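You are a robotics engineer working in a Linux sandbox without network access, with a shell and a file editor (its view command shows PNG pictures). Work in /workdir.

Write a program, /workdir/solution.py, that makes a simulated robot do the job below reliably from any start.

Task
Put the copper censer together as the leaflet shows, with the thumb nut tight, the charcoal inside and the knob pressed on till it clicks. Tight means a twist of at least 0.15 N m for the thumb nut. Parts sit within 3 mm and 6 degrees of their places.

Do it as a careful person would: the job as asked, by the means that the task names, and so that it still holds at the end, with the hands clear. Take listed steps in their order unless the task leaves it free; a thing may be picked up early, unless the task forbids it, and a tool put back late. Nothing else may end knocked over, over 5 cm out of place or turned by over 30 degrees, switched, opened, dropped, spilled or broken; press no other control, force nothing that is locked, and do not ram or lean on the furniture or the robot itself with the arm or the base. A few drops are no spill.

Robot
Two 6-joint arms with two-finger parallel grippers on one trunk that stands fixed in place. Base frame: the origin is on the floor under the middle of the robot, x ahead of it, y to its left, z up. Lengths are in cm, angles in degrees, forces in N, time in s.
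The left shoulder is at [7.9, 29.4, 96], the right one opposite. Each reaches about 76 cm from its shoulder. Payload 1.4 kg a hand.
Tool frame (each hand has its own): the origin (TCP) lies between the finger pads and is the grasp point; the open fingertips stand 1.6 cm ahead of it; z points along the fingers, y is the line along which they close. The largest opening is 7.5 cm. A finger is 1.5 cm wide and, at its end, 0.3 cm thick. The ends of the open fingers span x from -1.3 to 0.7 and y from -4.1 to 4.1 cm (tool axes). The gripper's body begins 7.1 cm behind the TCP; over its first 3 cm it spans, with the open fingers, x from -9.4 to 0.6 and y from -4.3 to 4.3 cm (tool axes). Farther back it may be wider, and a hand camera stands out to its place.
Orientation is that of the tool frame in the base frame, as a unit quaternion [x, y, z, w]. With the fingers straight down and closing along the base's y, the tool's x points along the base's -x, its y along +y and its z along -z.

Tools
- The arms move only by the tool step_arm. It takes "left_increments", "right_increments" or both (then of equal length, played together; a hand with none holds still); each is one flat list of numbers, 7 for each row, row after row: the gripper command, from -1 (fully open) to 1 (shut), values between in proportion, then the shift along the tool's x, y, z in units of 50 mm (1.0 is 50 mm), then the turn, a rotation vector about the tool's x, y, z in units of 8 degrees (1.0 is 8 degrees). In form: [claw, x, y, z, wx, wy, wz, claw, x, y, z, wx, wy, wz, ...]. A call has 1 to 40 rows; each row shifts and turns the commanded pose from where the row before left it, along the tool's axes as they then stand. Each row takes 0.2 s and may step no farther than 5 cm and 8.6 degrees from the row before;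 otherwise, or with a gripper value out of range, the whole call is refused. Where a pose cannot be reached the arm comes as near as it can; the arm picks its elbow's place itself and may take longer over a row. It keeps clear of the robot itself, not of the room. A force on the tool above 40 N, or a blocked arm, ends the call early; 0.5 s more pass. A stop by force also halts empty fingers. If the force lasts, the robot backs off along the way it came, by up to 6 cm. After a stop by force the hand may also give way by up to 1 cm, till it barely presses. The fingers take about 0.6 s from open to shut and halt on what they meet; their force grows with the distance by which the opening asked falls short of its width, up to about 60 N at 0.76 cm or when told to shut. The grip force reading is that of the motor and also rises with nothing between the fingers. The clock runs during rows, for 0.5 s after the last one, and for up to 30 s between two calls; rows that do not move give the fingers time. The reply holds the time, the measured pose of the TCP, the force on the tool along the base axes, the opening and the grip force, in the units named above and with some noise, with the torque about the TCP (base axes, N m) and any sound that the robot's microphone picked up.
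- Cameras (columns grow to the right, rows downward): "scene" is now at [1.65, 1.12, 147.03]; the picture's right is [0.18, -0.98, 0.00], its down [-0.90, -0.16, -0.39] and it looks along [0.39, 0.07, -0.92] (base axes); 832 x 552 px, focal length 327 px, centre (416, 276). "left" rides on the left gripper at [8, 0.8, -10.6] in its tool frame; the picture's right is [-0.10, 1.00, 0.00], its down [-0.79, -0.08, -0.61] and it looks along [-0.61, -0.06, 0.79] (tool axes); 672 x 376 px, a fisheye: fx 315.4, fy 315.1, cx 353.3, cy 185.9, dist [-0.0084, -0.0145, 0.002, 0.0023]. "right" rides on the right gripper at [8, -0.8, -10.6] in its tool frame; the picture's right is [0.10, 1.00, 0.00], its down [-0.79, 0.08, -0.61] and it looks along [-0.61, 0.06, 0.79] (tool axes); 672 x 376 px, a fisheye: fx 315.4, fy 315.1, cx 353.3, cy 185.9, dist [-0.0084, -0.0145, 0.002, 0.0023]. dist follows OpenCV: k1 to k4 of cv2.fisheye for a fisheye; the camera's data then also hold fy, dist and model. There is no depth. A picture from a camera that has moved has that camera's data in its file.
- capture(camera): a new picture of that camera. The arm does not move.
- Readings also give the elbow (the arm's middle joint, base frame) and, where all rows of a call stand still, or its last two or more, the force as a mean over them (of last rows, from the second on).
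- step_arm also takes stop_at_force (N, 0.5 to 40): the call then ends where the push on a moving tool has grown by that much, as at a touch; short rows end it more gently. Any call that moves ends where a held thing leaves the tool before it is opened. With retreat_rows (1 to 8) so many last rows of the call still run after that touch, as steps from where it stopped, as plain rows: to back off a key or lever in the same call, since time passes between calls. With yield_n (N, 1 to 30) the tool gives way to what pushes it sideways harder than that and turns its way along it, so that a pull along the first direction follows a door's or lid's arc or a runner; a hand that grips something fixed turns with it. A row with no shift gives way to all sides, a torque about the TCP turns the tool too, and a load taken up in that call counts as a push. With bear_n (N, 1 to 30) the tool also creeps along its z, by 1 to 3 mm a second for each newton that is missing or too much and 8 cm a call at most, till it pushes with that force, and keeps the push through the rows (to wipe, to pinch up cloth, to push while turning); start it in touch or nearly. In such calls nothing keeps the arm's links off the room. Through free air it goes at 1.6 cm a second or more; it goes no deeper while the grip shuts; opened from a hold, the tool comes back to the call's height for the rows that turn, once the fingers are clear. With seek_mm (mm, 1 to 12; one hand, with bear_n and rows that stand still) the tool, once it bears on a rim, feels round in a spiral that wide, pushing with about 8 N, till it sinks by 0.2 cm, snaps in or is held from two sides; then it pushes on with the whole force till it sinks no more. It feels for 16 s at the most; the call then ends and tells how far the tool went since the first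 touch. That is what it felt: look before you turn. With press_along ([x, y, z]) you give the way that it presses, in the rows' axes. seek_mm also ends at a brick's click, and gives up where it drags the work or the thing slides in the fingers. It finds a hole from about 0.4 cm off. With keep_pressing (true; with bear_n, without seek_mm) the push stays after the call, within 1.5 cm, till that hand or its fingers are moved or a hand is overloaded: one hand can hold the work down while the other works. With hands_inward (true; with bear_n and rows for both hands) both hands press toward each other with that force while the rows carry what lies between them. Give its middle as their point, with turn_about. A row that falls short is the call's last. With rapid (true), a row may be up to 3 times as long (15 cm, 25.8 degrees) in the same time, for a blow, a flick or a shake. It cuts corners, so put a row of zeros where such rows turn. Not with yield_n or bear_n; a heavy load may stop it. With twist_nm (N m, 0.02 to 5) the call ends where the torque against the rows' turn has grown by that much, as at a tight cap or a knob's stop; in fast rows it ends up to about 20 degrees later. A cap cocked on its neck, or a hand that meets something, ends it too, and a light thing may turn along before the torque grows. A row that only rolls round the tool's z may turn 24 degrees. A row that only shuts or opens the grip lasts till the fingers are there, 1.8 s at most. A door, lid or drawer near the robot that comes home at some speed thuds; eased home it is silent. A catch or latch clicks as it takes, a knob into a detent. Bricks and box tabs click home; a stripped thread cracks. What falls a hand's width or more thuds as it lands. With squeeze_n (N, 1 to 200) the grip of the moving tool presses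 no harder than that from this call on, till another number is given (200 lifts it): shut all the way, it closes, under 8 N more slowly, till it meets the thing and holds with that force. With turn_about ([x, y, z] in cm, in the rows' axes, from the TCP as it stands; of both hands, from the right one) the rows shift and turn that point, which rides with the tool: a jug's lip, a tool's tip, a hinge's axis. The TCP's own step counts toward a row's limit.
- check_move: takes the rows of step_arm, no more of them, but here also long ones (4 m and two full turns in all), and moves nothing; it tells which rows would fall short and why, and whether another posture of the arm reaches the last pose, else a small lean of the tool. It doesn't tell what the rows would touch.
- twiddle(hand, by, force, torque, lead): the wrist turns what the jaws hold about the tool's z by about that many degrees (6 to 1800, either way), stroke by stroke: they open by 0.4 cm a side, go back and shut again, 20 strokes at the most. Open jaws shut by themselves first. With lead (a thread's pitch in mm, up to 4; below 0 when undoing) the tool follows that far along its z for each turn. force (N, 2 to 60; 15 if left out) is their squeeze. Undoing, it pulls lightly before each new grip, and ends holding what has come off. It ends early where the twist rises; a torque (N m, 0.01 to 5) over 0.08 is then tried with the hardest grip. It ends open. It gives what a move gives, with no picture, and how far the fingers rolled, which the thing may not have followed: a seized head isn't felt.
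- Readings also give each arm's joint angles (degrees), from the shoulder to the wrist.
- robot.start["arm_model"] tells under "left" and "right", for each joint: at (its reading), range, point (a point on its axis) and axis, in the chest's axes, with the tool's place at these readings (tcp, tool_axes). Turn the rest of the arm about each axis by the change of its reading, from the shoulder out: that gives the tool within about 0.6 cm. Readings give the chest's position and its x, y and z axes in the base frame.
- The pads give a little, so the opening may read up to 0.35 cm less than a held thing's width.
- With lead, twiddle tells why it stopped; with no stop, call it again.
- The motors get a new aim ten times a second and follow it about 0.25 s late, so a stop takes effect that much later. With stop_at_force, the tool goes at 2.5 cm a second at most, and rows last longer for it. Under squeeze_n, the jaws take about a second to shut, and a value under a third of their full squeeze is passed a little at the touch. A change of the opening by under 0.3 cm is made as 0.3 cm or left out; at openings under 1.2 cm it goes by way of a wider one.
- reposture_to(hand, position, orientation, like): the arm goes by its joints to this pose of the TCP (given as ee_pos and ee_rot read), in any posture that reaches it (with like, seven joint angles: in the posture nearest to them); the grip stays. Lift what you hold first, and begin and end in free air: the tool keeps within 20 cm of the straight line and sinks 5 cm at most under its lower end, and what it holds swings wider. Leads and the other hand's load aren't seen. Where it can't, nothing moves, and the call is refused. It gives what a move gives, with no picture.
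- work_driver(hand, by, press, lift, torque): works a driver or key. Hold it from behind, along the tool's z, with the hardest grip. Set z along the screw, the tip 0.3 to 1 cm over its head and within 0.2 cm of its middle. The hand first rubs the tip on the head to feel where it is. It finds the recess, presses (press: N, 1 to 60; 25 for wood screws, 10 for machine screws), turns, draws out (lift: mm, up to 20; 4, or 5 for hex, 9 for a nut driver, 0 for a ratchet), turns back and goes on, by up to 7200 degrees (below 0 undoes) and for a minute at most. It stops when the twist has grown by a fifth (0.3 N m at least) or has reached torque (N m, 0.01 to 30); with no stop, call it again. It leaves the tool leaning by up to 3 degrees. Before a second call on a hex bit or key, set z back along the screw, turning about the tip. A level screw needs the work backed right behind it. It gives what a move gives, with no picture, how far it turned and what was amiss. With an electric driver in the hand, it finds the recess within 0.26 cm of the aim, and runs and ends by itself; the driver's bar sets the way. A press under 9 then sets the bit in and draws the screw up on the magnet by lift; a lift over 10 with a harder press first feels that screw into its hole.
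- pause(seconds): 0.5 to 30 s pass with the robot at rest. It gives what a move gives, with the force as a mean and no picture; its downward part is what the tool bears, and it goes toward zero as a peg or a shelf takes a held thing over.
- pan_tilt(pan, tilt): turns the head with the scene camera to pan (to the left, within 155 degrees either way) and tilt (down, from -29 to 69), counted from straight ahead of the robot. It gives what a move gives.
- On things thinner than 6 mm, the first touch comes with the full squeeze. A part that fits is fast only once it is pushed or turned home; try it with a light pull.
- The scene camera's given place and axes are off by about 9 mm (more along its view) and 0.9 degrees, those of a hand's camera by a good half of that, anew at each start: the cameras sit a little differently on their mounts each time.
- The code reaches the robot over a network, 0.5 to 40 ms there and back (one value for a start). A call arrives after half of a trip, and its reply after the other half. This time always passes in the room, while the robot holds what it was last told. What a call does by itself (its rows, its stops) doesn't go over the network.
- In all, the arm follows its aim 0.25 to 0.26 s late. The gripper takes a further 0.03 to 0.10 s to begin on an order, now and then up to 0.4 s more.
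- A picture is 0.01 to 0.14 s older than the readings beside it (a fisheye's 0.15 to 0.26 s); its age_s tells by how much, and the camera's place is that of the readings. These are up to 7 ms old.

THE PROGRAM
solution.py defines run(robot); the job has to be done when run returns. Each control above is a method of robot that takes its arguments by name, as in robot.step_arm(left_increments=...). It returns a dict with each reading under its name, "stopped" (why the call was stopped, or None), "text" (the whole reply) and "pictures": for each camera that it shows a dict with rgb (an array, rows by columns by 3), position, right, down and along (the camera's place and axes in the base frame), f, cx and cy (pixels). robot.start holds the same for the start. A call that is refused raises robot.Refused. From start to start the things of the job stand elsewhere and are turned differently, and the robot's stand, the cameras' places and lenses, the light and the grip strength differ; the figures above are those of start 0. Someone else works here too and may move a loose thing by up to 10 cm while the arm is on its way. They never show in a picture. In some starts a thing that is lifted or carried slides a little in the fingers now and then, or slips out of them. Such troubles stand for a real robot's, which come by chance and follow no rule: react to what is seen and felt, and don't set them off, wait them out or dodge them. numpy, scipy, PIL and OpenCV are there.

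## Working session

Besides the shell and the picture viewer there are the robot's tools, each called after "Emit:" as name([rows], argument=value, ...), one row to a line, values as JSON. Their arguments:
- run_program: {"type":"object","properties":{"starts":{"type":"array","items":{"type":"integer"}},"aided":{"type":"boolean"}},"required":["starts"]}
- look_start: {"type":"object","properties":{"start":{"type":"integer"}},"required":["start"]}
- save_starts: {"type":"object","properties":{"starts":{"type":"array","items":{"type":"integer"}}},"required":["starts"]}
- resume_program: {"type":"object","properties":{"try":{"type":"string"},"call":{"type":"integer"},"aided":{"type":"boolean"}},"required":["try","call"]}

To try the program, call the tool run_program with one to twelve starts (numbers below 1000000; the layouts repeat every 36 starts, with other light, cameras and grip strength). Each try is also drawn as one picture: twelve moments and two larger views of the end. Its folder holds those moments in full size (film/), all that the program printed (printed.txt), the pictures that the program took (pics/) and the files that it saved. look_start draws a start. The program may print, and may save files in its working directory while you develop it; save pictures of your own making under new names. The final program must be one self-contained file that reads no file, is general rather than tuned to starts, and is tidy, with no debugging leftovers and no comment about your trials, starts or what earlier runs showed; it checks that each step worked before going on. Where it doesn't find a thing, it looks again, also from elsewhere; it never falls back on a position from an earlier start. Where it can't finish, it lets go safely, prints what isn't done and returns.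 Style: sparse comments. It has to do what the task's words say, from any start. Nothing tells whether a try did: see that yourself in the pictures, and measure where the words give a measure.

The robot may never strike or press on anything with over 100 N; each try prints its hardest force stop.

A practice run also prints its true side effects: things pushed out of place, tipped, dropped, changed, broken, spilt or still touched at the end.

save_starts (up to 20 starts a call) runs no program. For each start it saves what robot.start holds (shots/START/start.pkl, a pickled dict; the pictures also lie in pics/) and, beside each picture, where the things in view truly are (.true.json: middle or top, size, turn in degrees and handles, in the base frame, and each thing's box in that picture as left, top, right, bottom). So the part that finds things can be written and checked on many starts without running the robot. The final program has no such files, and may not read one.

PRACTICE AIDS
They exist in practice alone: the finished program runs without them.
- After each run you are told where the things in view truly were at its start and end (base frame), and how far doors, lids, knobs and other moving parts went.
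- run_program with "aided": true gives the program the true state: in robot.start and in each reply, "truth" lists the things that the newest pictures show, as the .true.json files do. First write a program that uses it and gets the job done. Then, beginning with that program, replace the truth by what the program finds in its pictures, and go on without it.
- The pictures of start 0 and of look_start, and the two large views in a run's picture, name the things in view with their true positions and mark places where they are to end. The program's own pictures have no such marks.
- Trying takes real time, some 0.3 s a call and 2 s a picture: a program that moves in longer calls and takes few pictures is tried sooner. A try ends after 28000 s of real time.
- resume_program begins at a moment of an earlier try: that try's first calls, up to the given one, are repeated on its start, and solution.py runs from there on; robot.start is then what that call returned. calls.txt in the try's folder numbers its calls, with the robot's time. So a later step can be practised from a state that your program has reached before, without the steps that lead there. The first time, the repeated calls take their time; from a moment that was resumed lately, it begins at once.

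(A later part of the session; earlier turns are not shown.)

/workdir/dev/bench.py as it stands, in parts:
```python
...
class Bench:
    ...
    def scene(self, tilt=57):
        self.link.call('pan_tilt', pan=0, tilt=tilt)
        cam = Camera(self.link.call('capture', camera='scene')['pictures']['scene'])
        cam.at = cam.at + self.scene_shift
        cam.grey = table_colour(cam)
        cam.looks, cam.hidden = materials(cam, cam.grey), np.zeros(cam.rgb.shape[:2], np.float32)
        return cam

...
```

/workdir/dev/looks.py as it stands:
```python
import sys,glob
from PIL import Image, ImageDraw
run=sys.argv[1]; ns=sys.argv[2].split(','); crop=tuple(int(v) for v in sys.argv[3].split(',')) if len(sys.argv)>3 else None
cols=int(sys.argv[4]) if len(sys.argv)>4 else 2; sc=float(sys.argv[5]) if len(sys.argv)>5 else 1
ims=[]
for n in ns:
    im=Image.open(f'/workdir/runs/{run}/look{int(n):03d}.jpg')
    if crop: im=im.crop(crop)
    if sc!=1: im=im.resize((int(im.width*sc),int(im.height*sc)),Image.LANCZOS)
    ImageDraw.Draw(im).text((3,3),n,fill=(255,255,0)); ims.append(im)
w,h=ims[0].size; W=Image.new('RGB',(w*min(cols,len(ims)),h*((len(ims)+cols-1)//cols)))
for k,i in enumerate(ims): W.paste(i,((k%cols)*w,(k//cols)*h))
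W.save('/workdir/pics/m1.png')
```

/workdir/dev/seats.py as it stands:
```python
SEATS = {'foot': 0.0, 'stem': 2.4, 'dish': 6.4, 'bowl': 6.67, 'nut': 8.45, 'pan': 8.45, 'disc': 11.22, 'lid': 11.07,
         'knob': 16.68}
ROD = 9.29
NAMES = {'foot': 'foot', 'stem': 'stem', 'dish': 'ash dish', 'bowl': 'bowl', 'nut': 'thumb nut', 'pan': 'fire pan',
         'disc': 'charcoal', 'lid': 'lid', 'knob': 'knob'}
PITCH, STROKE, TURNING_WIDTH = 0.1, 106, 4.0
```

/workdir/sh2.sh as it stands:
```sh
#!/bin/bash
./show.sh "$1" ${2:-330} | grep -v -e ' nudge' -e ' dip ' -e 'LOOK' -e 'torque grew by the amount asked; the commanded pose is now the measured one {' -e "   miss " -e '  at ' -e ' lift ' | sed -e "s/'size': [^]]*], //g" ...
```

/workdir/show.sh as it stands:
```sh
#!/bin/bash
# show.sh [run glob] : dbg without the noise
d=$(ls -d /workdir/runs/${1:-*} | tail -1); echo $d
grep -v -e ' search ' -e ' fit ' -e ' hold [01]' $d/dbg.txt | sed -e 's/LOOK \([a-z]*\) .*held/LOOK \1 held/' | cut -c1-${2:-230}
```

View /workdir/runs/029_start106/film.png

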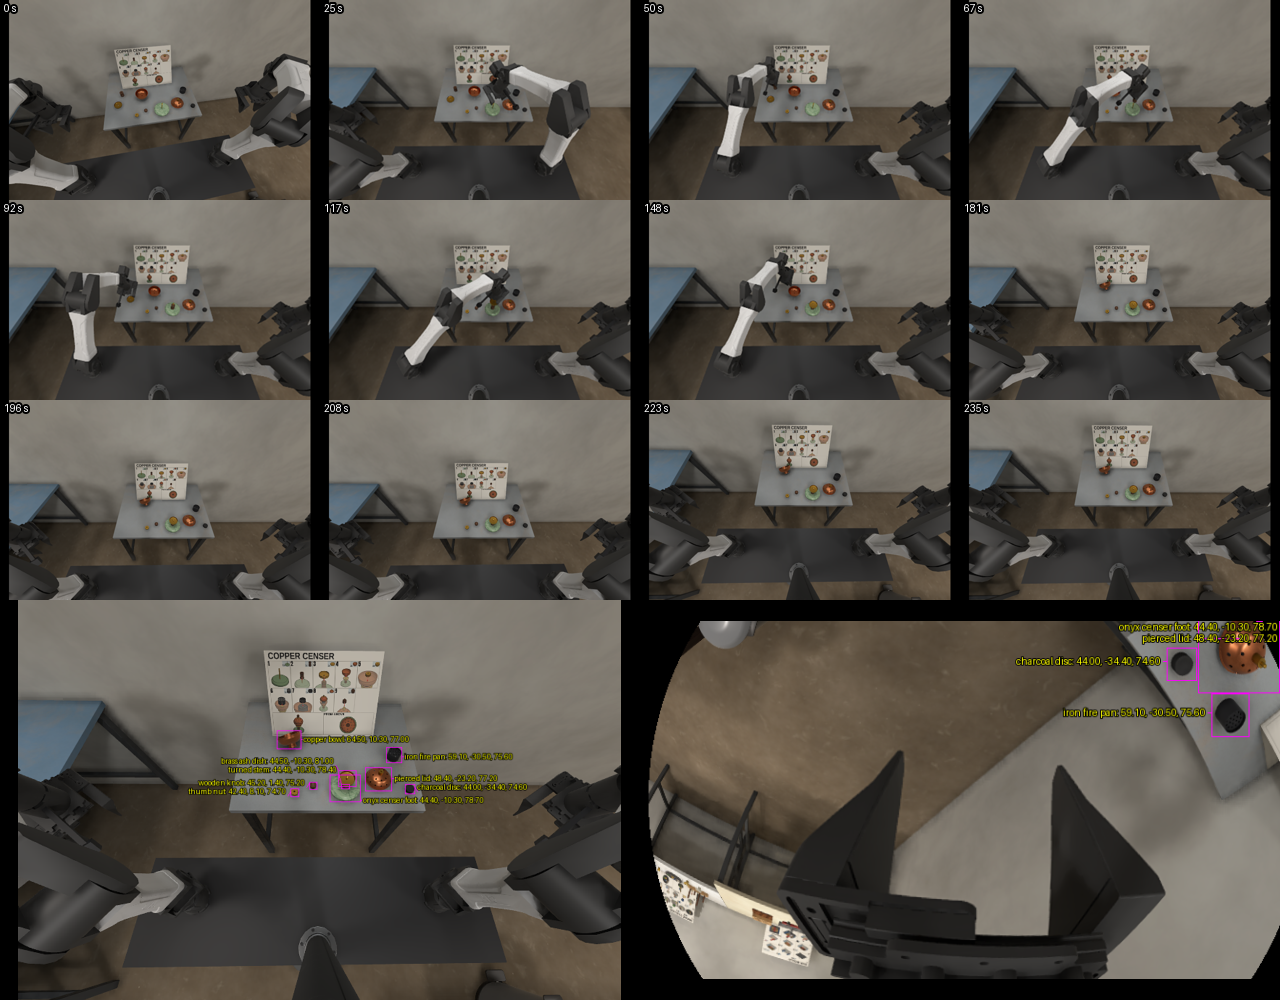

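```bash
cd /workdir; python3 dev/looks.py 029_start106 100,103,111 330,100,1030,752 3 0.6; python3 - <<'EOF'
from PIL import Image
import glob,pickle
f=sorted(glob.glob('/workdir/runs/029_start106/pics/*scene.png'))[-3]
im=Image.open(f).crop((320,170,520,300)).resize((600,390),Image.LANCZOS)
m=Image.open('/workdir/pics/m1.png'); W=Image.new('RGB',(m.width,m.height+390)); W.paste(m,(0,0)); W.paste(im,(0,m.height)); W.save('/workdir/pics/m1.png')
L=pickle.load(open('/workdir/runs/029_start106/log.pkl','rb'))
for e in L[108:124]:
    r=e['reply']; t=[t for t in r.get('truth',[]) if 'bowl' in t['name']]
    print(e['n'],e['control'],r.get('t'),r.get('left_ee_pos'),r.get('left_gripper_width'),r.get('left_gripper_force'),r.get('heard'),t and (t[0]['centre'],t[0]['tilt']))
EOF
```

```text
109 step_arm 165.9 [60.13, 7.0, 82.4] 0.57 58.9 None ([58.5, 3.0, 79.1], 6)
110 pause 167.0 [60.11, 7.0, 82.42] 0.57 58.9 None ([58.5, 3.0, 79.1], 6)
111 capture None None None None None ([58.5, 3.0, 79.1], 6)
112 step_arm 169.4 [60.01, 6.72, 89.7] 0.0 42.0 None ([64.5, 10.3, 77.0], 43)
113 step_arm 170.5 [59.98, 6.62, 89.73] 0.0 42.1 None ([64.5, 10.3, 77.0], 43)
114 step_arm 172.0 [59.77, 6.71, 89.24] 2.5 0.0 None ([64.5, 10.3, 77.0], 43)
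115 step_arm 173.2 [59.77, 6.7, 89.25] 2.5 0.1 None ([64.5, 10.3, 77.0], 43)
116 step_arm 174.5 [59.77, 6.7, 89.25] 2.5 0.0 None ([64.5, 10.3, 77.0], 43)
117 step_arm 180.2 [20.1, 49.0, 100.5] 2.5 0.0 None ([64.5, 10.3, 77.0], 43)
118 pan_tilt 181.2 [20.09, 48.99, 100.5] 2.5 0.0 None ([64.5, 10.3, 77.0], 43)
119 capture None None None None None ([64.5, 10.3, 77.0], 43)
120 pan_tilt 183.7 [20.07, 48.98, 100.48] 2.5 0.2 None ([64.5, 10.3, 77.0], 43)
121 capture None None None None None ([64.5, 10.3, 77.0], 43)
122 pan_tilt 186.2 [20.05, 48.97, 100.46] 2.5 0.1 None ([64.5, 10.3, 77.0], 43)
123 capture None None None None None ([64.5, 10.3, 77.0], 43)
124 step_arm 188.6 [20.13, 48.89, 100.47] 2.5 0.0 None ([64.5, 10.3, 77.0], 43)
```

View /workdir/pics/m1.png

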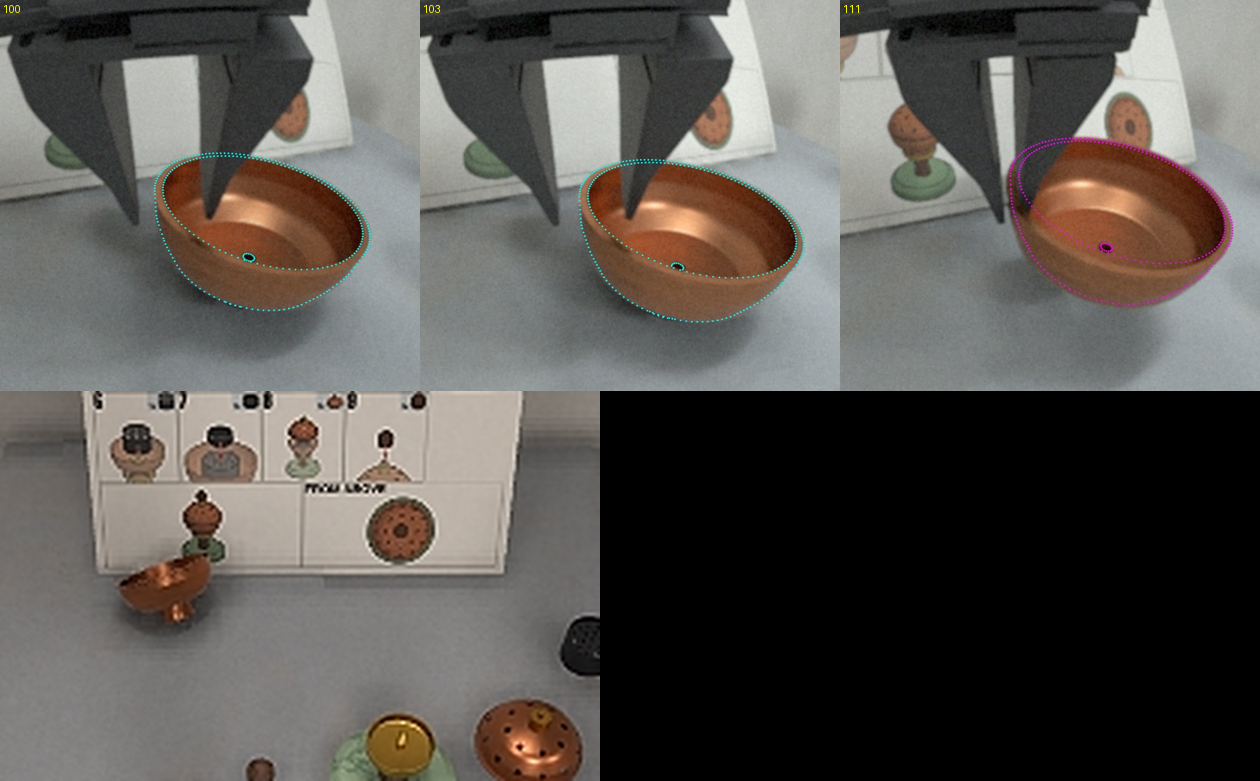

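```bash
cd /workdir
cat dev/plantest.py dev/lib.py | head -110; ls shots | head -50 | tr '\n' ' '; python3 -c "
import json;d=json.load(open('/workdir/shots/7/pics/000_scene.true.json'));print(json.dumps(d)[:1500])"; ./sh2.sh 029_start101 200 | awk '$1>=248 && $1<=351'
```

```text
exec(open('/workdir/dev/lib.py').read())
import time
class FakeRobot:
    def __init__(s,st): s.start=pickle.load(open(f'shots/{st}/start.pkl','rb'))
for st in [int(a) for a in sys.argv[1:]] or range(36):
    t=time.time(); B=Planner(FakeRobot(st)); T=truth_of(st)
    B.parts={n:Part(n,T[n]) for n in T}
    cam=prep(f'shots/{st}/pics/000_scene.png')
    fr=min(p.at[0]-p.shape.radius for p in B.parts.values())
    lf=None
    for c in ['scene','left','right']:
        for x in json.load(open(f'/workdir/shots/{st}/pics/000_{c}.true.json'))['things']:
            if x['name']=='leaflet': lf=x['centre']
    leaf=(lf[0]-10.6,lf[1]-24,lf[1]+24) if lf else (max(p.at[0]+p.shape.radius for p in B.parts.values())+1,-25,25)
    B.bounds=(fr-1,(min(p.at[1]-p.shape.radius for p in B.parts.values()),max(p.at[1]+p.shape.radius for p in B.parts.values())),leaf)
    site=B.choose_site(); out=[f'{st} front {fr:.0f} site {site[:2]}']; foot=B.parts['foot']
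    f=lambda r,at,end: f"{r.arm.name[0]}{r.lean}"+(f"/{r.yaw-r.arm.heading(at):.0f}" if abs(r.yaw-r.arm.heading(at))>1 else '')+(f"e{r.end_yaw-r.arm.heading(end):.0f}" if abs(r.end_yaw-r.arm.heading(end))>1 else '')+('!' if r.cost>r.lean+20 else '')
    try:
        for p in B.parts.values():
            if p is not foot and np.linalg.norm(p.at-site)-5.59-p.shape.radius<1.2:
                r,spot=B.staging(p,site+UP*SEATS[p.name],site); out.append(f'CLEAR {p.name} {f(r,p.at,spot)}'); p.at=spot
        r=B.route(foot,foot.at,site,False); out.append('foot '+(f(r,foot.at,site) if r else 'NONE')); foot.at=site
        for n in list(SEATS)[1:]:
            p=B.parts[n]; end=site+UP*SEATS[n]; r=B.route(p,p.at,end,True); s=''
            if not r:
                r,spot=B.staging(p,end,site); s=f(r,p.at,spot)+'>'; p.at=spot; r=B.route(p,p.at,end,True)
            out.append(f'{n} {s}{f(r,p.at,end)}'); p.at=end; p.fitted=True
    except Trouble as e: out.append('FAIL '+str(e))
    print(' '.join(out),f'{time.time()-t:.0f}s',flush=True)
import os, sys, json, glob, pickle
from PIL import Image
for _f in ('motion','vision','shapes','sight','fingers','survey','seats','bench','plan'):
    if os.path.exists(f'/workdir/dev/{_f}.py'): exec(compile(open(f'/workdir/dev/{_f}.py').read(), _f+'.py', 'exec'))
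np.set_printoptions(precision=2, suppress=True, linewidth=170)
def shot(f):
    s=json.load(open(f[:-4]+'.json')); s['rgb']=np.array(Image.open(f).convert('RGB')); return s
def truth_of(st):
    th={}
    for c in ['scene','left','right']:
        for t in json.load(open(f'/workdir/shots/{st%36}/pics/000_{c}.true.json'))['things']: th[t['name'].split()[-1]]=t
    return {k:np.r_[t['centre'][:2],74.] for k,t in th.items() if k!='leaflet'}
def zoom(cam,bodies,size=330,pad=8,rot=True,gamma=.7,pts=None,box=None):
    O=[b.outline(cam,[o for o in bodies if o is not b]) for b in bodies]
    uv=np.vstack([o[1] for o in O]+[np.zeros((0,2))])
    if box is None:
        if not len(uv): return np.zeros((size,size,3),np.uint8)
        c=(uv.min(0)+uv.max(0))/2; h=(uv.max(0)-uv.min(0)).max()/2+pad
    else: c,h=np.array(box[:2]),box[2]
    s=size/2/h*(-1 if rot and cam.dist is not None else 1)
    M=np.array([[s,0,size/2-s*c[0]],[0,s,size/2-s*c[1]]])
    im=(255*(np.clip(cv2.warpAffine(cam.rgb,M,(size,size),flags=cv2.INTER_CUBIC),0,255)/255)**gamma).astype(np.uint8)
    for P,col in ((uv,(0,255,255)),(pts,(255,0,0))):
        if P is not None:
            for p in P@M[:,:2].T+M[:,2]: cv2.circle(im,tuple(int(v*16) for v in p),14,col,-1,cv2.LINE_AA,4)
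    return im
def sheet(ims,cols,out='/workdir/pics/m1.png'):
    ims=list(ims)
    while len(ims)%cols: ims.append(np.zeros_like(ims[0]))
    Image.fromarray(np.vstack([np.hstack(ims[i:i+cols]) for i in range(0,len(ims),cols)])).save(out)
def label(im,t): cv2.putText(im,t,(3,13),0,.45,(255,255,0),1,cv2.LINE_AA); return im
def shots(run):
    log=pickle.load(open(f'/workdir/runs/{run}/log.pkl','rb'))
    fs=sorted(f for f in glob.glob(f'/workdir/runs/{run}/pics/*.png') if '/000_' not in f)
    L=[l for l in log if isinstance(l,dict) and l['control']=='capture']
    assert len(fs)==len(L),(len(fs),len(L))
    for f,l in zip(fs,L):
        l['file']=f; l['cam']=l['args']['camera']
        l['T']={t['name'].split()[-1]:np.r_[t['centre'][:2],t['foot_top_z'][0]] for t in l['reply'].get('truth',[]) if t['name']!='leaflet'}
    return L
CAL=[f'008_start{i}' for i in (3,7,10,17,25,31)]
def prep(f,grey=None):
    cam=Camera(shot(f)); cam.grey=table_colour(cam) if grey is None else grey
    cam.looks=materials(cam,cam.grey); cam.hidden=np.zeros(cam.rgb.shape[:2],np.float32); return cam
def trust(offset, weight, reach): return weight / (1 + (offset / (0.22 * reach)) ** 2) ** 2
def camfit(cam,B,sched=(8,6,4,3,2,2)):
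    '''true camera pose from bodies at their true places'''
    for reach in sched:
        H=np.diag([1/9]*3+[1/.1**2]*3); g=np.zeros(6); n=0;ss=0
        for b in B:
            X,nr,off,w,_=match(cam,b,[o for o in B if o is not b],reach)
            if len(X)<5: continue
            G=pull(cam,X,nr); J=-np.c_[G,np.cross(X-cam.at,G)]; w=trust(off,w,reach)
            H+=J.T@(J*w[:,None]); g+=J.T@(w*off); n+=w.sum(); ss+=(w*off**2).sum()
        d=np.linalg.solve(H,g); cam.at=cam.at+d[:3]; cam.R=turn(d[3:])@cam.R
    return n,(ss/max(n,1))**.5,np.sqrt(np.diag(np.linalg.inv(H)))*.5
def camstart(cam,B):
    P=[];U=[];W=[]
    for b in B:
        m=b.point(b.shape.height/2); far=np.linalg.norm(m-cam.at)
        if not cam.sees(cam.project(m),10): continue
        sc,nb=search(cam,b,.6+.1*far,scales=(.93,1,1.07))
        if sc>.5: P.append(m);U.append(cam.project(nb.point(b.shape.height/2)));W.append(sc)
    if not P: return 0
    from scipy.optimize import least_squares
    at,R=cam.at.copy(),cam.R.copy(); P=np.array(P);U=np.array(U)
    def f(x):
        cam.at=at+x[:3]; cam.R=turn(x[3:])@R
        return np.r_[(cam.project(P)-U).ravel()/2,x[:3]/1.0,x[3:]/.06]
    f(least_squares(f,np.zeros(6),loss='soft_l1').x); return len(P)
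def dbg(*a): pass
def dbg_look(*a): pass
0 1 10 11 12 13 14 15 16 17 18 19 2 20 21 22 23 24 25 26 27 28 29 3 30 31 32 33 34 35 4 5 6 7 8 9 {"time_s": 0.0, "things": [{"name": "onyx censer foot", "centre": [56.4, -22.4, 78.7], "size": [11.2, 11.2, 9.3], "yaw": -162.0, "tilt": 0, "foot_top_z": [74.0, 83.3], "box": [519, 309, 560, 349]}, {"name": "turned stem", "centre": [45.3, 4.9, 76.0], "size": [2.8, 2.8, 4.0], "yaw": 86.0, "tilt": 0, "foot_top_z": [74.0, 78.0], "box": [421, 341, 434, 361]}, {"name": "brass ash dish", "centre": [46.7, 20.2, 74.6], "size": [5.8, 5.7, 1.2], "yaw": 101.0, "tilt": 0, "foot_top_z": [74.0, 75.2], "box": [353, 329, 378, 351]}, {"name": "copper bowl", "centre": [62.3, 6.2, 76.5], "size": [9.7, 9.7, 5.0], "yaw": -88.0, "tilt": 0, "foot_top_z": [74.0, 79.0], "box": [413, 273, 450, 305]}, {"name": "iron fire pan", "centre": [65.1, -3.7, 75.6], "size": [5.0, 4.9, 3.3], "yaw": 3.0, "tilt": 0, "foot_top_z": [74.0, 77.3], "box": [459, 280, 479, 302]}, {"name": "charcoal disc", "centre": [54.3, -38.7, 74.6], "size": [3.3, 3.3, 1.3], "yaw": 136.0, "tilt": 0, "foot_top_z": [74.0, 75.3]}, {"name": "pierced lid", "centre": [49.1, -5.2, 77.2], "size": [9.9, 9.9, 6.5], "yaw": 107.0, "tilt": 0, "foot_top_z": [74.0, 80.5], "box": [450, 327, 492, 365]}, {"name": "thumb nut", "centre": [48.5, 11.6, 74.7], "size": [2.7, 2.7, 1.4], "yaw": -19.0, "tilt": 0, "foot_top_z": [74.0, 75.4], "box": [396, 332, 408, 344]}, {"name": "wooden knob", "centre": [56.2, 16.1, 75.2], "size": [2.5, 2.5, 2.5], "yaw": -5.0, "tilt": 0, "foot_top_z": [74.0, 76.5], "box": [385, 304, 395, 315]}]}
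248 STEP tighten the thumb nut 314 19
253    stroke 0 188 pad [-0.24 -0.03  1.03] twist 0.06 lag 1.41 TRUE nut off [0. 0.] z 0.56 tilt 0 rel 202 base yaw -164
258    stroke 0 189 pad [-0.01 -0.19  0.65] twist 0.09 lag 1.06 
265    stroke 0 189 pad [ 0.04 -0.15  0.7 ] twist 0.09 lag 1.33 TRUE nut off [0. 0.] z 0.46 tilt 0 rel 166 base yaw -165
271    stroke 0 189 pad [-0.12 -0.23  0.65] twist 0.09 lag 0.84 
278    stroke 0 189 pad [-0.17 -0.13  0.78] twist 0.09 lag 0.75 TRUE nut off [0. 0.] z 0.36 tilt 0 rel 126 base yaw -167
283    stroke 0 189 pad [-0.14 -0.28  0.77] twist 0.09 lag 1.22 
292    stroke 0 189 pad [ 0.14 -0.01  0.52] twist 0.08 lag 0.83 TRUE nut off [0. 0.] z 0.26 tilt 0 rel 87 base yaw -168
299    stroke 0 190 pad [-0.07 -0.14  0.57] twist 0.09 lag 1.04 
307    stroke 0 189 pad [-0.05 -0.15  0.76] twist 0.06 lag 0.91 TRUE nut off [0. 0.] z 0.16 tilt 0 rel 48 base yaw -170
316    stroke 0 190 pad [-0.15 -0.17  0.39] twist 0.06 lag 0.78 TRUE nut off [0. 0.] z 0.06 tilt 0 rel 208 base yaw -172
325    stroke 0 187 pad [-0.01 -0.19  0.52] twist 0.31 lag 2.68 TRUE nut off [0. 0.] z 0.06 tilt 0 rel 123 base yaw 74
335    stroke 18 55 pad [-0.33 -0.27  0.54] twist 0.46 lag 3.63 TRUE nut off [0. 0.] z 0.06 tilt 0 rel 79 base yaw 68
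345    stroke 18 54 pad [-0.08 -0.15  0.77] twist 0.44 lag 3.63 TRUE nut off [0. 0.] z 0.06 tilt 0 rel 77 base yaw 43
351 TIGHT TRUE nut off [0. 0.] z 0.06 tilt 0 rel 76 base yaw 43
351 CHECKPOINT
351 STEP stand the fire pan in the bowl 740 24
351 PICK pan (23, 0, (44.80902280294198), (26.750583287258447)) right
351 travel right [ 59.07 -11.05  82.49] z 90.49050485345244 margin 0.5 49
```

```bash
cd /workdir; wc -l dev/*.py; cat build.sh; ls runs | tail -20
```

```text
    74 dev/base.py
   142 dev/bench.py
    87 dev/bundle.py
     3 dev/ck.py
     3 dev/ck_018_197.py
    61 dev/dbg.py
    24 dev/errmodel.py
    49 dev/fingers.py
    49 dev/fingfit.py
   199 dev/hands.py
    72 dev/lib.py
    13 dev/looks.py
     3 dev/mkres.py
    17 dev/mont.py
   322 dev/motion.py
   196 dev/motion_old.py
   167 dev/plan.py
    29 dev/plantest.py
    20 dev/plot.py
     6 dev/seats.py
    20 dev/shapes.py
   125 dev/sight.py
    55 dev/survey.py
   234 dev/task.py
    16 dev/tq.py
   168 dev/vision.py
    37 dev/x1.py
    38 dev/x2.py
    11 dev/x3.py
    22 dev/x4.py
  2262 total
#!/bin/bash
cd /workdir/dev
cat motion.py vision.py shapes.py seats.py sight.py fingers.py survey.py bench.py plan.py hands.py task.py dbg.py $@ > ../solution.py
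python3 -c "import ast;ast.parse(open('/workdir/solution.py').read())"
013_start32
014_start32
015_start32
016_start32
017_start32
018_start32
019_start32
020_start32
021_start32
022_start32
023_start32
024_start32
025_start32
026_start32
027_start32
028_start32
029_start101
029_start102
029_start105
029_start106
```

```bash
cd /workdir/dev; cat motion.py
```

```text
from collections import namedtuple

import numpy as np
import cv2
from scipy.spatial.transform import Rotation

TABLE = 74.0
UP = np.array([0.0, 0.0, 1.0])
MOVING = [0, 1, 3, 4, 5, 6]
PLAY = np.array([0.45, 0.038, 0.037, 0.95, 0.85, 0.85])
GIVE = np.array([0, 0.009, 0.005, 0.02, 0.03, 0.03])
FULL_OPEN = 7.5


def turn(v):
    return cv2.Rodrigues(np.asarray(v, float))[0]


def turn_of(R):
    return Rotation.from_matrix(R).as_rotvec()


def unit(v):
    return v / np.linalg.norm(v, axis=-1, keepdims=True)


def eased(rows):
    """Shares of a move, one for each row, slow at both ends."""
    n = int(1.4 * rows) + 1
    u = np.arange(1, n + 1) / n
    return 0.25 * u + 0.75 * u * u * (3 - 2 * u)


def attitude(yaw, lean, bank=0.0):
    """Fingers down, then leaning by `lean` degrees toward the heading `yaw`."""
    R = Rotation.from_euler('ZXY', [yaw, bank, -lean], degrees=True).as_matrix()
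    return R @ np.diag([-1.0, 1.0, -1.0])


class Trouble(Exception):
    pass


class Arm:
    """One arm. Poses are true ones, as far as its camera tells; moves make up for the play in each joint."""

    def __init__(self, link, name):
        self.link, self.name = link, name
        model = link.state['arm_model'][name]
        chest = np.array(link.state['chest position'], float)
        self.zero = np.array(model['at'])[MOVING]
        self.limits = np.array(model['range'])[MOVING]
        self.points = np.array(model['point'])[MOVING] + chest
        self.axes = unit(np.array(model['axis'])[MOVING])
        self.tcp = np.array(model['tcp']) + chest
        self.tool = Rotation.from_matrix(np.array(model['tool_axes']).T).as_matrix()
        self.base = self.points[0, :2]
        self.side = 1 if self.base[1] > 0 else -1
        self.claw = -1.0
        self.shift, self.twist = np.zeros(3), np.zeros(3)
        self.sag, self.stiffness, self.weight = np.zeros(6), np.ones(6), 0.0
        self.doubt = np.diag(np.r_[[0.5] * 3, [0.05] * 3] ** 2)
        self.load = self.hold = self.style = self.mount = self.grey = None
        self.read()
        self.aim, self.seen_from = self.q.copy(), self.p

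    def chain(self, q):
        """The tool's pose as the motors tell it, with each joint's axis and a point on that."""
        R, t, axes, points = np.eye(3), np.zeros(3), [], []
        for a, p, d in zip(self.axes, self.points, np.radians(q - self.zero)):
            axes.append(R @ a)
            points.append(R @ p + t)
            Q = turn(a * d)
            t, R = t + R @ (p - Q @ p), R @ Q
        return R @ self.tcp + t, R @ self.tool, np.array(axes), np.array(points)

    def jacobian(self, q):
        p, R, axes, points = self.chain(q)
        return p + self.shift, turn(self.twist @ axes[3:]) @ R, np.vstack([np.cross(axes, p - points).T, axes.T])

    def fk(self, q):
        p, R, axes, _ = self.chain(q)
        return p + self.shift, turn(self.twist @ axes[3:]) @ R

    def ik(self, p, R, q=None, spare=0.0):
        """Joint angles for a pose, or None where it is out of reach."""
        q = np.array([-self.side * self.heading(p), 25, 90, 55, 90, 0] if q is None else q, float)
        weight = np.array([1, 1, 1, 20, 20, 20.0])
        low, high = self.limits[:, 0] + 2 + spare, self.limits[:, 1] - 2 - spare
        low[2] = 24 + 2 * spare
        for _ in range(25):
            p0, R0, J = self.jacobian(q)
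            e, J = np.r_[p - p0, turn_of(R @ R0.T)] * weight, J * weight[:, None]
            if np.abs(e).max() < 2e-3:
                return q
            d = np.degrees(np.linalg.solve(J.T @ J + 0.05 * np.eye(6), J.T @ e))
            q = np.clip(q + d * min(1, 25 / np.abs(d).max()), low, high)
        return None

    def heading(self, p):
        return np.degrees(np.arctan2(p[1] - self.base[1], p[0] - self.base[0]))

    def read(self):
        """Take the readings; the TCP's and the elbow's places refine the rounded joint angles."""
        s, n = self.link.state, self.name
        q = np.array(s[n + '_joint angles'])[MOVING]
        p, R, axes, points = self.chain(q)
        elbow = np.zeros((3, 6))
        elbow[:, :2] = np.cross(axes[:2], points[2] - points[:2]).T
        read = Rotation.from_quat(s[n + '_ee_rot']).as_matrix()
        A = np.vstack([np.cross(axes, p - points).T / 0.01, axes.T / 7e-4, elbow / 0.015, np.eye(6) / 5e-4])
        b = np.r_[(s[n + '_ee_pos'] - p) / 0.01, turn_of(read @ R.T) / 7e-4,
                  (s[n + '_elbow'] - points[2]) / 0.015, np.zeros(6)]
        self.q = q + np.degrees(np.linalg.lstsq(A, b, rcond=None)[0])
        self.p, self.R = self.fk(self.q)
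        self.width = s[n + '_gripper_width']

    def correct(self, shift, twist):
        self.shift = self.shift + shift
        self.twist = self.twist + np.linalg.solve(self.chain(self.q)[2][3:].T, twist)
        self.p, self.R = self.fk(self.q)

    def held(self):
        return self.hold.moved(self.R, self.p)

    def play(self, aims, **options):
        """Send a list of joint aims as rows."""
        for i in range(0, len(aims), 40):
            rows, (p0, R0) = [], self.chain(self.aim)[:2]
            for q in aims[i:i + 40]:
                p, R = self.chain(q)[:2]
                rows += [self.claw, *(R0.T @ (p - p0) / 5), *(np.degrees(turn_of(R0.T @ R)) / 8)]
                p0, R0 = p, R
            stopped = self.link.call('step_arm', **{self.name + '_increments': [float(v) for v in rows]}, **options)['stopped']
            self.aim = self.q.copy() if stopped else q
            self.check_load('left the tool' in (stopped or ''))
            if stopped:
                raise Trouble(stopped)

    def check_load(self, lost=False):
        if self.load and (lost or self.width < 0.5 * GRIPS[self.load.name].width):
            name, self.load, self.hold = self.load.name, None, None
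            self.bear(0)
            raise Trouble(f'the {NAMES[name]} slipped out of the fingers')

    def bear(self, weight):
        self.sag = self.sag + GIVE * self.jacobian(self.q)[2][2] * (weight - self.weight)
        self.weight = weight

    def usual_play(self, q):
        """Each joint's play; at the shoulder and the elbow it grows with the load that they bear."""
        p, _, _, points = self.chain(q)
        play = PLAY.copy()
        play[1:3] *= np.maximum(np.linalg.norm((p - points[1:3])[:, :2], axis=1), 18) * (1 + self.weight / 30)
        return play

    def follow(self, path, free=True, force=0.0):
        """Run through a joint path, leading each joint by its play in the way that it goes; press down with `force`."""
        start, begun, path = self.q.copy(), self.p, np.array(path)
        idle = np.abs(path - start).max(0) < 0.15
        lead = self.aim - start - self.sag + GIVE * self.jacobian(start)[2][2] * force
        anchor, aims = start.copy(), []
        for q in path:
            going, play = np.abs(q - anchor) > 0.06, self.usual_play(q) * self.stiffness
            wanted = np.where(going, np.sign(q - anchor) * play, np.clip(lead, -play, play))
            lead = lead + np.clip(wanted * ~idle - lead, -2.5, 2.5)
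            anchor = np.where(going, q, anchor)
            aims.append(np.where(idle, start, q) + self.sag + lead - GIVE * self.jacobian(q)[2][2] * force)
        self.play(self.in_steps(aims + aims[-1:]))
        if free:
            late = path[-1] - (path[-4] if len(path) > 3 else start)
            driven = ~idle & (np.abs(late) > 0.15) & (np.sign(late) == np.sign(lead))
            off = self.aim - self.q - self.sag
            miss = np.where(driven, path[-1] - self.q, off - np.clip(off, -1.3 * play, 1.3 * play))
            share = np.where(driven, np.clip(np.linalg.norm(self.p - begun) / 15, 0.2, 0.7), 0.7)
            self.sag = self.sag + (0.7 + share) / 2 * miss
            self.stiffness = np.clip(self.stiffness * (1 + np.sign(lead) * (0.7 - share) / 2 * miss / play), 0.6, 1.5)

    def in_steps(self, aims):
        out, last = [], self.aim
        for q in aims:
            (p0, R0), (p1, R1) = self.fk(last), self.fk(q)
            n = int(max(np.linalg.norm(p1 - p0) / 4.5, np.degrees(np.linalg.norm(turn_of(R0.T @ R1))) / 8)) + 1
            out += [last + (q - last) * (k + 1) / n for k in range(n)]
            last = q
        return out

    def line(self, p, R, step, q=None):
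        """Joint path along a straight line, eased at both ends; None where part of it is out of reach."""
        q = self.q if q is None else q
        p0, R0 = self.fk(q)
        w = turn_of(R @ R0.T)
        path = []
        for u in eased(max(np.linalg.norm(p - p0) / step, np.degrees(np.linalg.norm(w)) / (2.0 + step))):
            q = self.ik(p0 + u * (p - p0), turn(u * w) @ R0, q)
            if q is None:
                return None
            path.append(q)
        return path

    def sweep(self, goal, step=3.0, q=None):
        """Joint path straight in the joints."""
        q = self.q if q is None else q
        rows = max(np.linalg.norm(self.fk(goal)[0] - self.fk(q)[0]) / step, np.abs(goal - q).max() / (2.0 + step))
        return [q + u * (goal - q) for u in eased(rows)]

    def orbit(self, centre, roll, p, R, rise=0.0, step=8):
        """Joint path that turns the pose (p, R) about an upright axis till the last joint reads about `roll`."""
        path, q, angle = [], self.q, self.q[5] - roll
        off, askew = self.p - p, turn_of(self.R @ R.T)
        for u in eased(abs(angle) / step):
            Q, fade = turn(np.radians(angle) * u * UP), max(1 - 2 * u, 0)
            q = self.ik(centre + Q @ (p + fade * off - centre) + UP * rise * u, Q @ turn(fade * askew) @ R, q)
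            if q is None:
                break
            path.append(q)
        if not path:
            raise Trouble(f'the {self.name} arm has no room to turn')
        return path

    def yaw(self):
        return np.degrees(np.arctan2(-self.R[0, 1], self.R[1, 1]))

    def go(self, p, R=None, step=1.5, free=True):
        path = self.line(np.asarray(p, float), self.R if R is None else R, step)
        if path is None:
            raise Trouble(f'the {self.name} arm cannot reach {np.round(p, 1)}')
        self.follow(path, free)

    def turns_to(self, point, goal):
        """The turns of the shoulder and the wrist alone that bring a point of the tool (tool axes) to `goal`."""
        q = self.q.copy()
        for _ in range(4):
            p, R, J = self.jacobian(q)
            J = J[:3] + np.cross(J[3:].T, R @ point).T
            q[[1, 3, 4]] += np.degrees(np.linalg.solve(J[:, [1, 3, 4]], goal - p - R @ point))
        return q - self.q

    def nudge(self, point, goal, within=0.05, tries=6):
        """Set the wrist so that the shoulder alone will lower a point to `goal`. A run-up makes joints stop truly."""
        for done in range(tries):
            need = self.turns_to(point, goal) * [0, 0, 0, 1, 1, 0]
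            need *= np.abs(need) > np.degrees(within / 24)
            if not need.any():
                return done == 0
            back = np.where(np.abs(need) < 1.5, need - 2.0 * (need != 0), 0)
            rows = int(np.abs(need - back).max() / 0.7) + 1
            self.follow([self.q + back * u for u in (0.5, 1, 1) if back.any()]
                        + [self.q + back + (need - back) * min(k / rows, 1) for k in range(1, rows + 2)])
            dbg('      nudge', need[3:5], '->', self.turns_to(point, goal)[3:5], 'stiff', self.stiffness[3:5])
        return False

    def dip(self, point, z, force=4.0):
        """Take a point to the level z by the shoulder alone, on an arc that the other joints' play cannot spoil."""
        way = np.sign((self.p + self.R @ point)[2] - z)
        for first in (True, False, False, False, False):
            lever = -self.jacobian(self.q)[2][2, 1]
            left = way * np.degrees(((self.p + self.R @ point)[2] - z) / lever)
            beyond = way * (self.aim - self.q - self.sag)[1] - self.usual_play(self.q)[1] * self.stiffness[1]
            spare = force * lever * GIVE[1] - beyond
            if left < 0.2 or spare < 0.15:
                break
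            if first:
                rows = int(left / 0.45) + 2
                self.follow([self.q + way * left * (k + 1) / rows * np.eye(6)[1] for k in range(rows)], False)
            else:
                self.play([self.aim + way * min(left + 0.2, spare, 0.7) * np.eye(6)[1]] * 2)
            dbg('      dip', (self.p + self.R @ point)[2] - z, 'aim-q', (self.aim - self.q)[1], 'sag', self.sag[1], 'play', self.usual_play(self.q)[1] * self.stiffness[1])

    def stir(self, small, large, turns=2):
        """Lead the wrist round a spiral from `small` to `large` degrees, and back to where it began."""
        u = np.arange(1, 6 * turns + 1) / (6 * turns)
        angle = 2 * np.pi * (turns * u + large)
        aims = np.tile(self.aim, (len(u) + 2, 1))
        aims[:-2, 3:5] += (small + (large - small) * u[:, None]) * np.c_[np.cos(angle), np.sin(angle)]
        self.play(list(aims))

    def push(self, way, rows=2):
        """Move the aim by `way`, whatever the arm does: it gives way, so this sets how hard it presses."""
        step = np.degrees(np.linalg.solve(self.jacobian(self.q)[2], np.r_[way, 0, 0, 0]))
        self.play([self.aim + step * (k + 1) / rows for k in range(rows)])

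    def press(self, point, force):
        """Push straight down with a point of the tool: each joint's aim leads by what its share of the force needs."""
        _, R, J = self.jacobian(self.q)
        lever = -(J[:3] + np.cross(J[3:].T, R @ point).T)[2]
        load = GIVE * lever * force
        goal = self.q + self.sag + load + np.clip(load, -self.usual_play(self.q), self.usual_play(self.q))
        self.play([self.aim + u * (goal - self.aim) for u in eased(max(np.abs(goal - self.aim).max(), 2))])

    def rest(self):
        """Wait till the arm has stopped creeping."""
        for _ in range(4):
            before = self.p
            self.link.call('pause', seconds=0.5)
            self.check_load()
            if np.linalg.norm(self.p - before) < 0.06:
                break

    def grip(self, width, squeeze=200, rows=2):
        self.claw = float(np.clip(1 - 2 * width / FULL_OPEN, -1, 1))
        self.play([self.aim] * rows, squeeze_n=squeeze)


class Link:
    """The robot, with its newest readings."""

    def __init__(self, robot):
        self.robot, self.state, self.arms, self.heard = robot, robot.start, [], ''
        self.arms = [Arm(self, 'left'), Arm(self, 'right')]

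    def call(self, control, **arguments):
        try:
            reply = getattr(self.robot, control)(**arguments)
        except self.robot.Refused as refusal:
            raise Trouble(f'{control} was refused: {refusal}') from refusal
        self.heard += str(reply.get('heard', ''))
        if 'left_ee_pos' in reply:
            self.state = reply
            for arm in self.arms:
                arm.read()
        return reply
```

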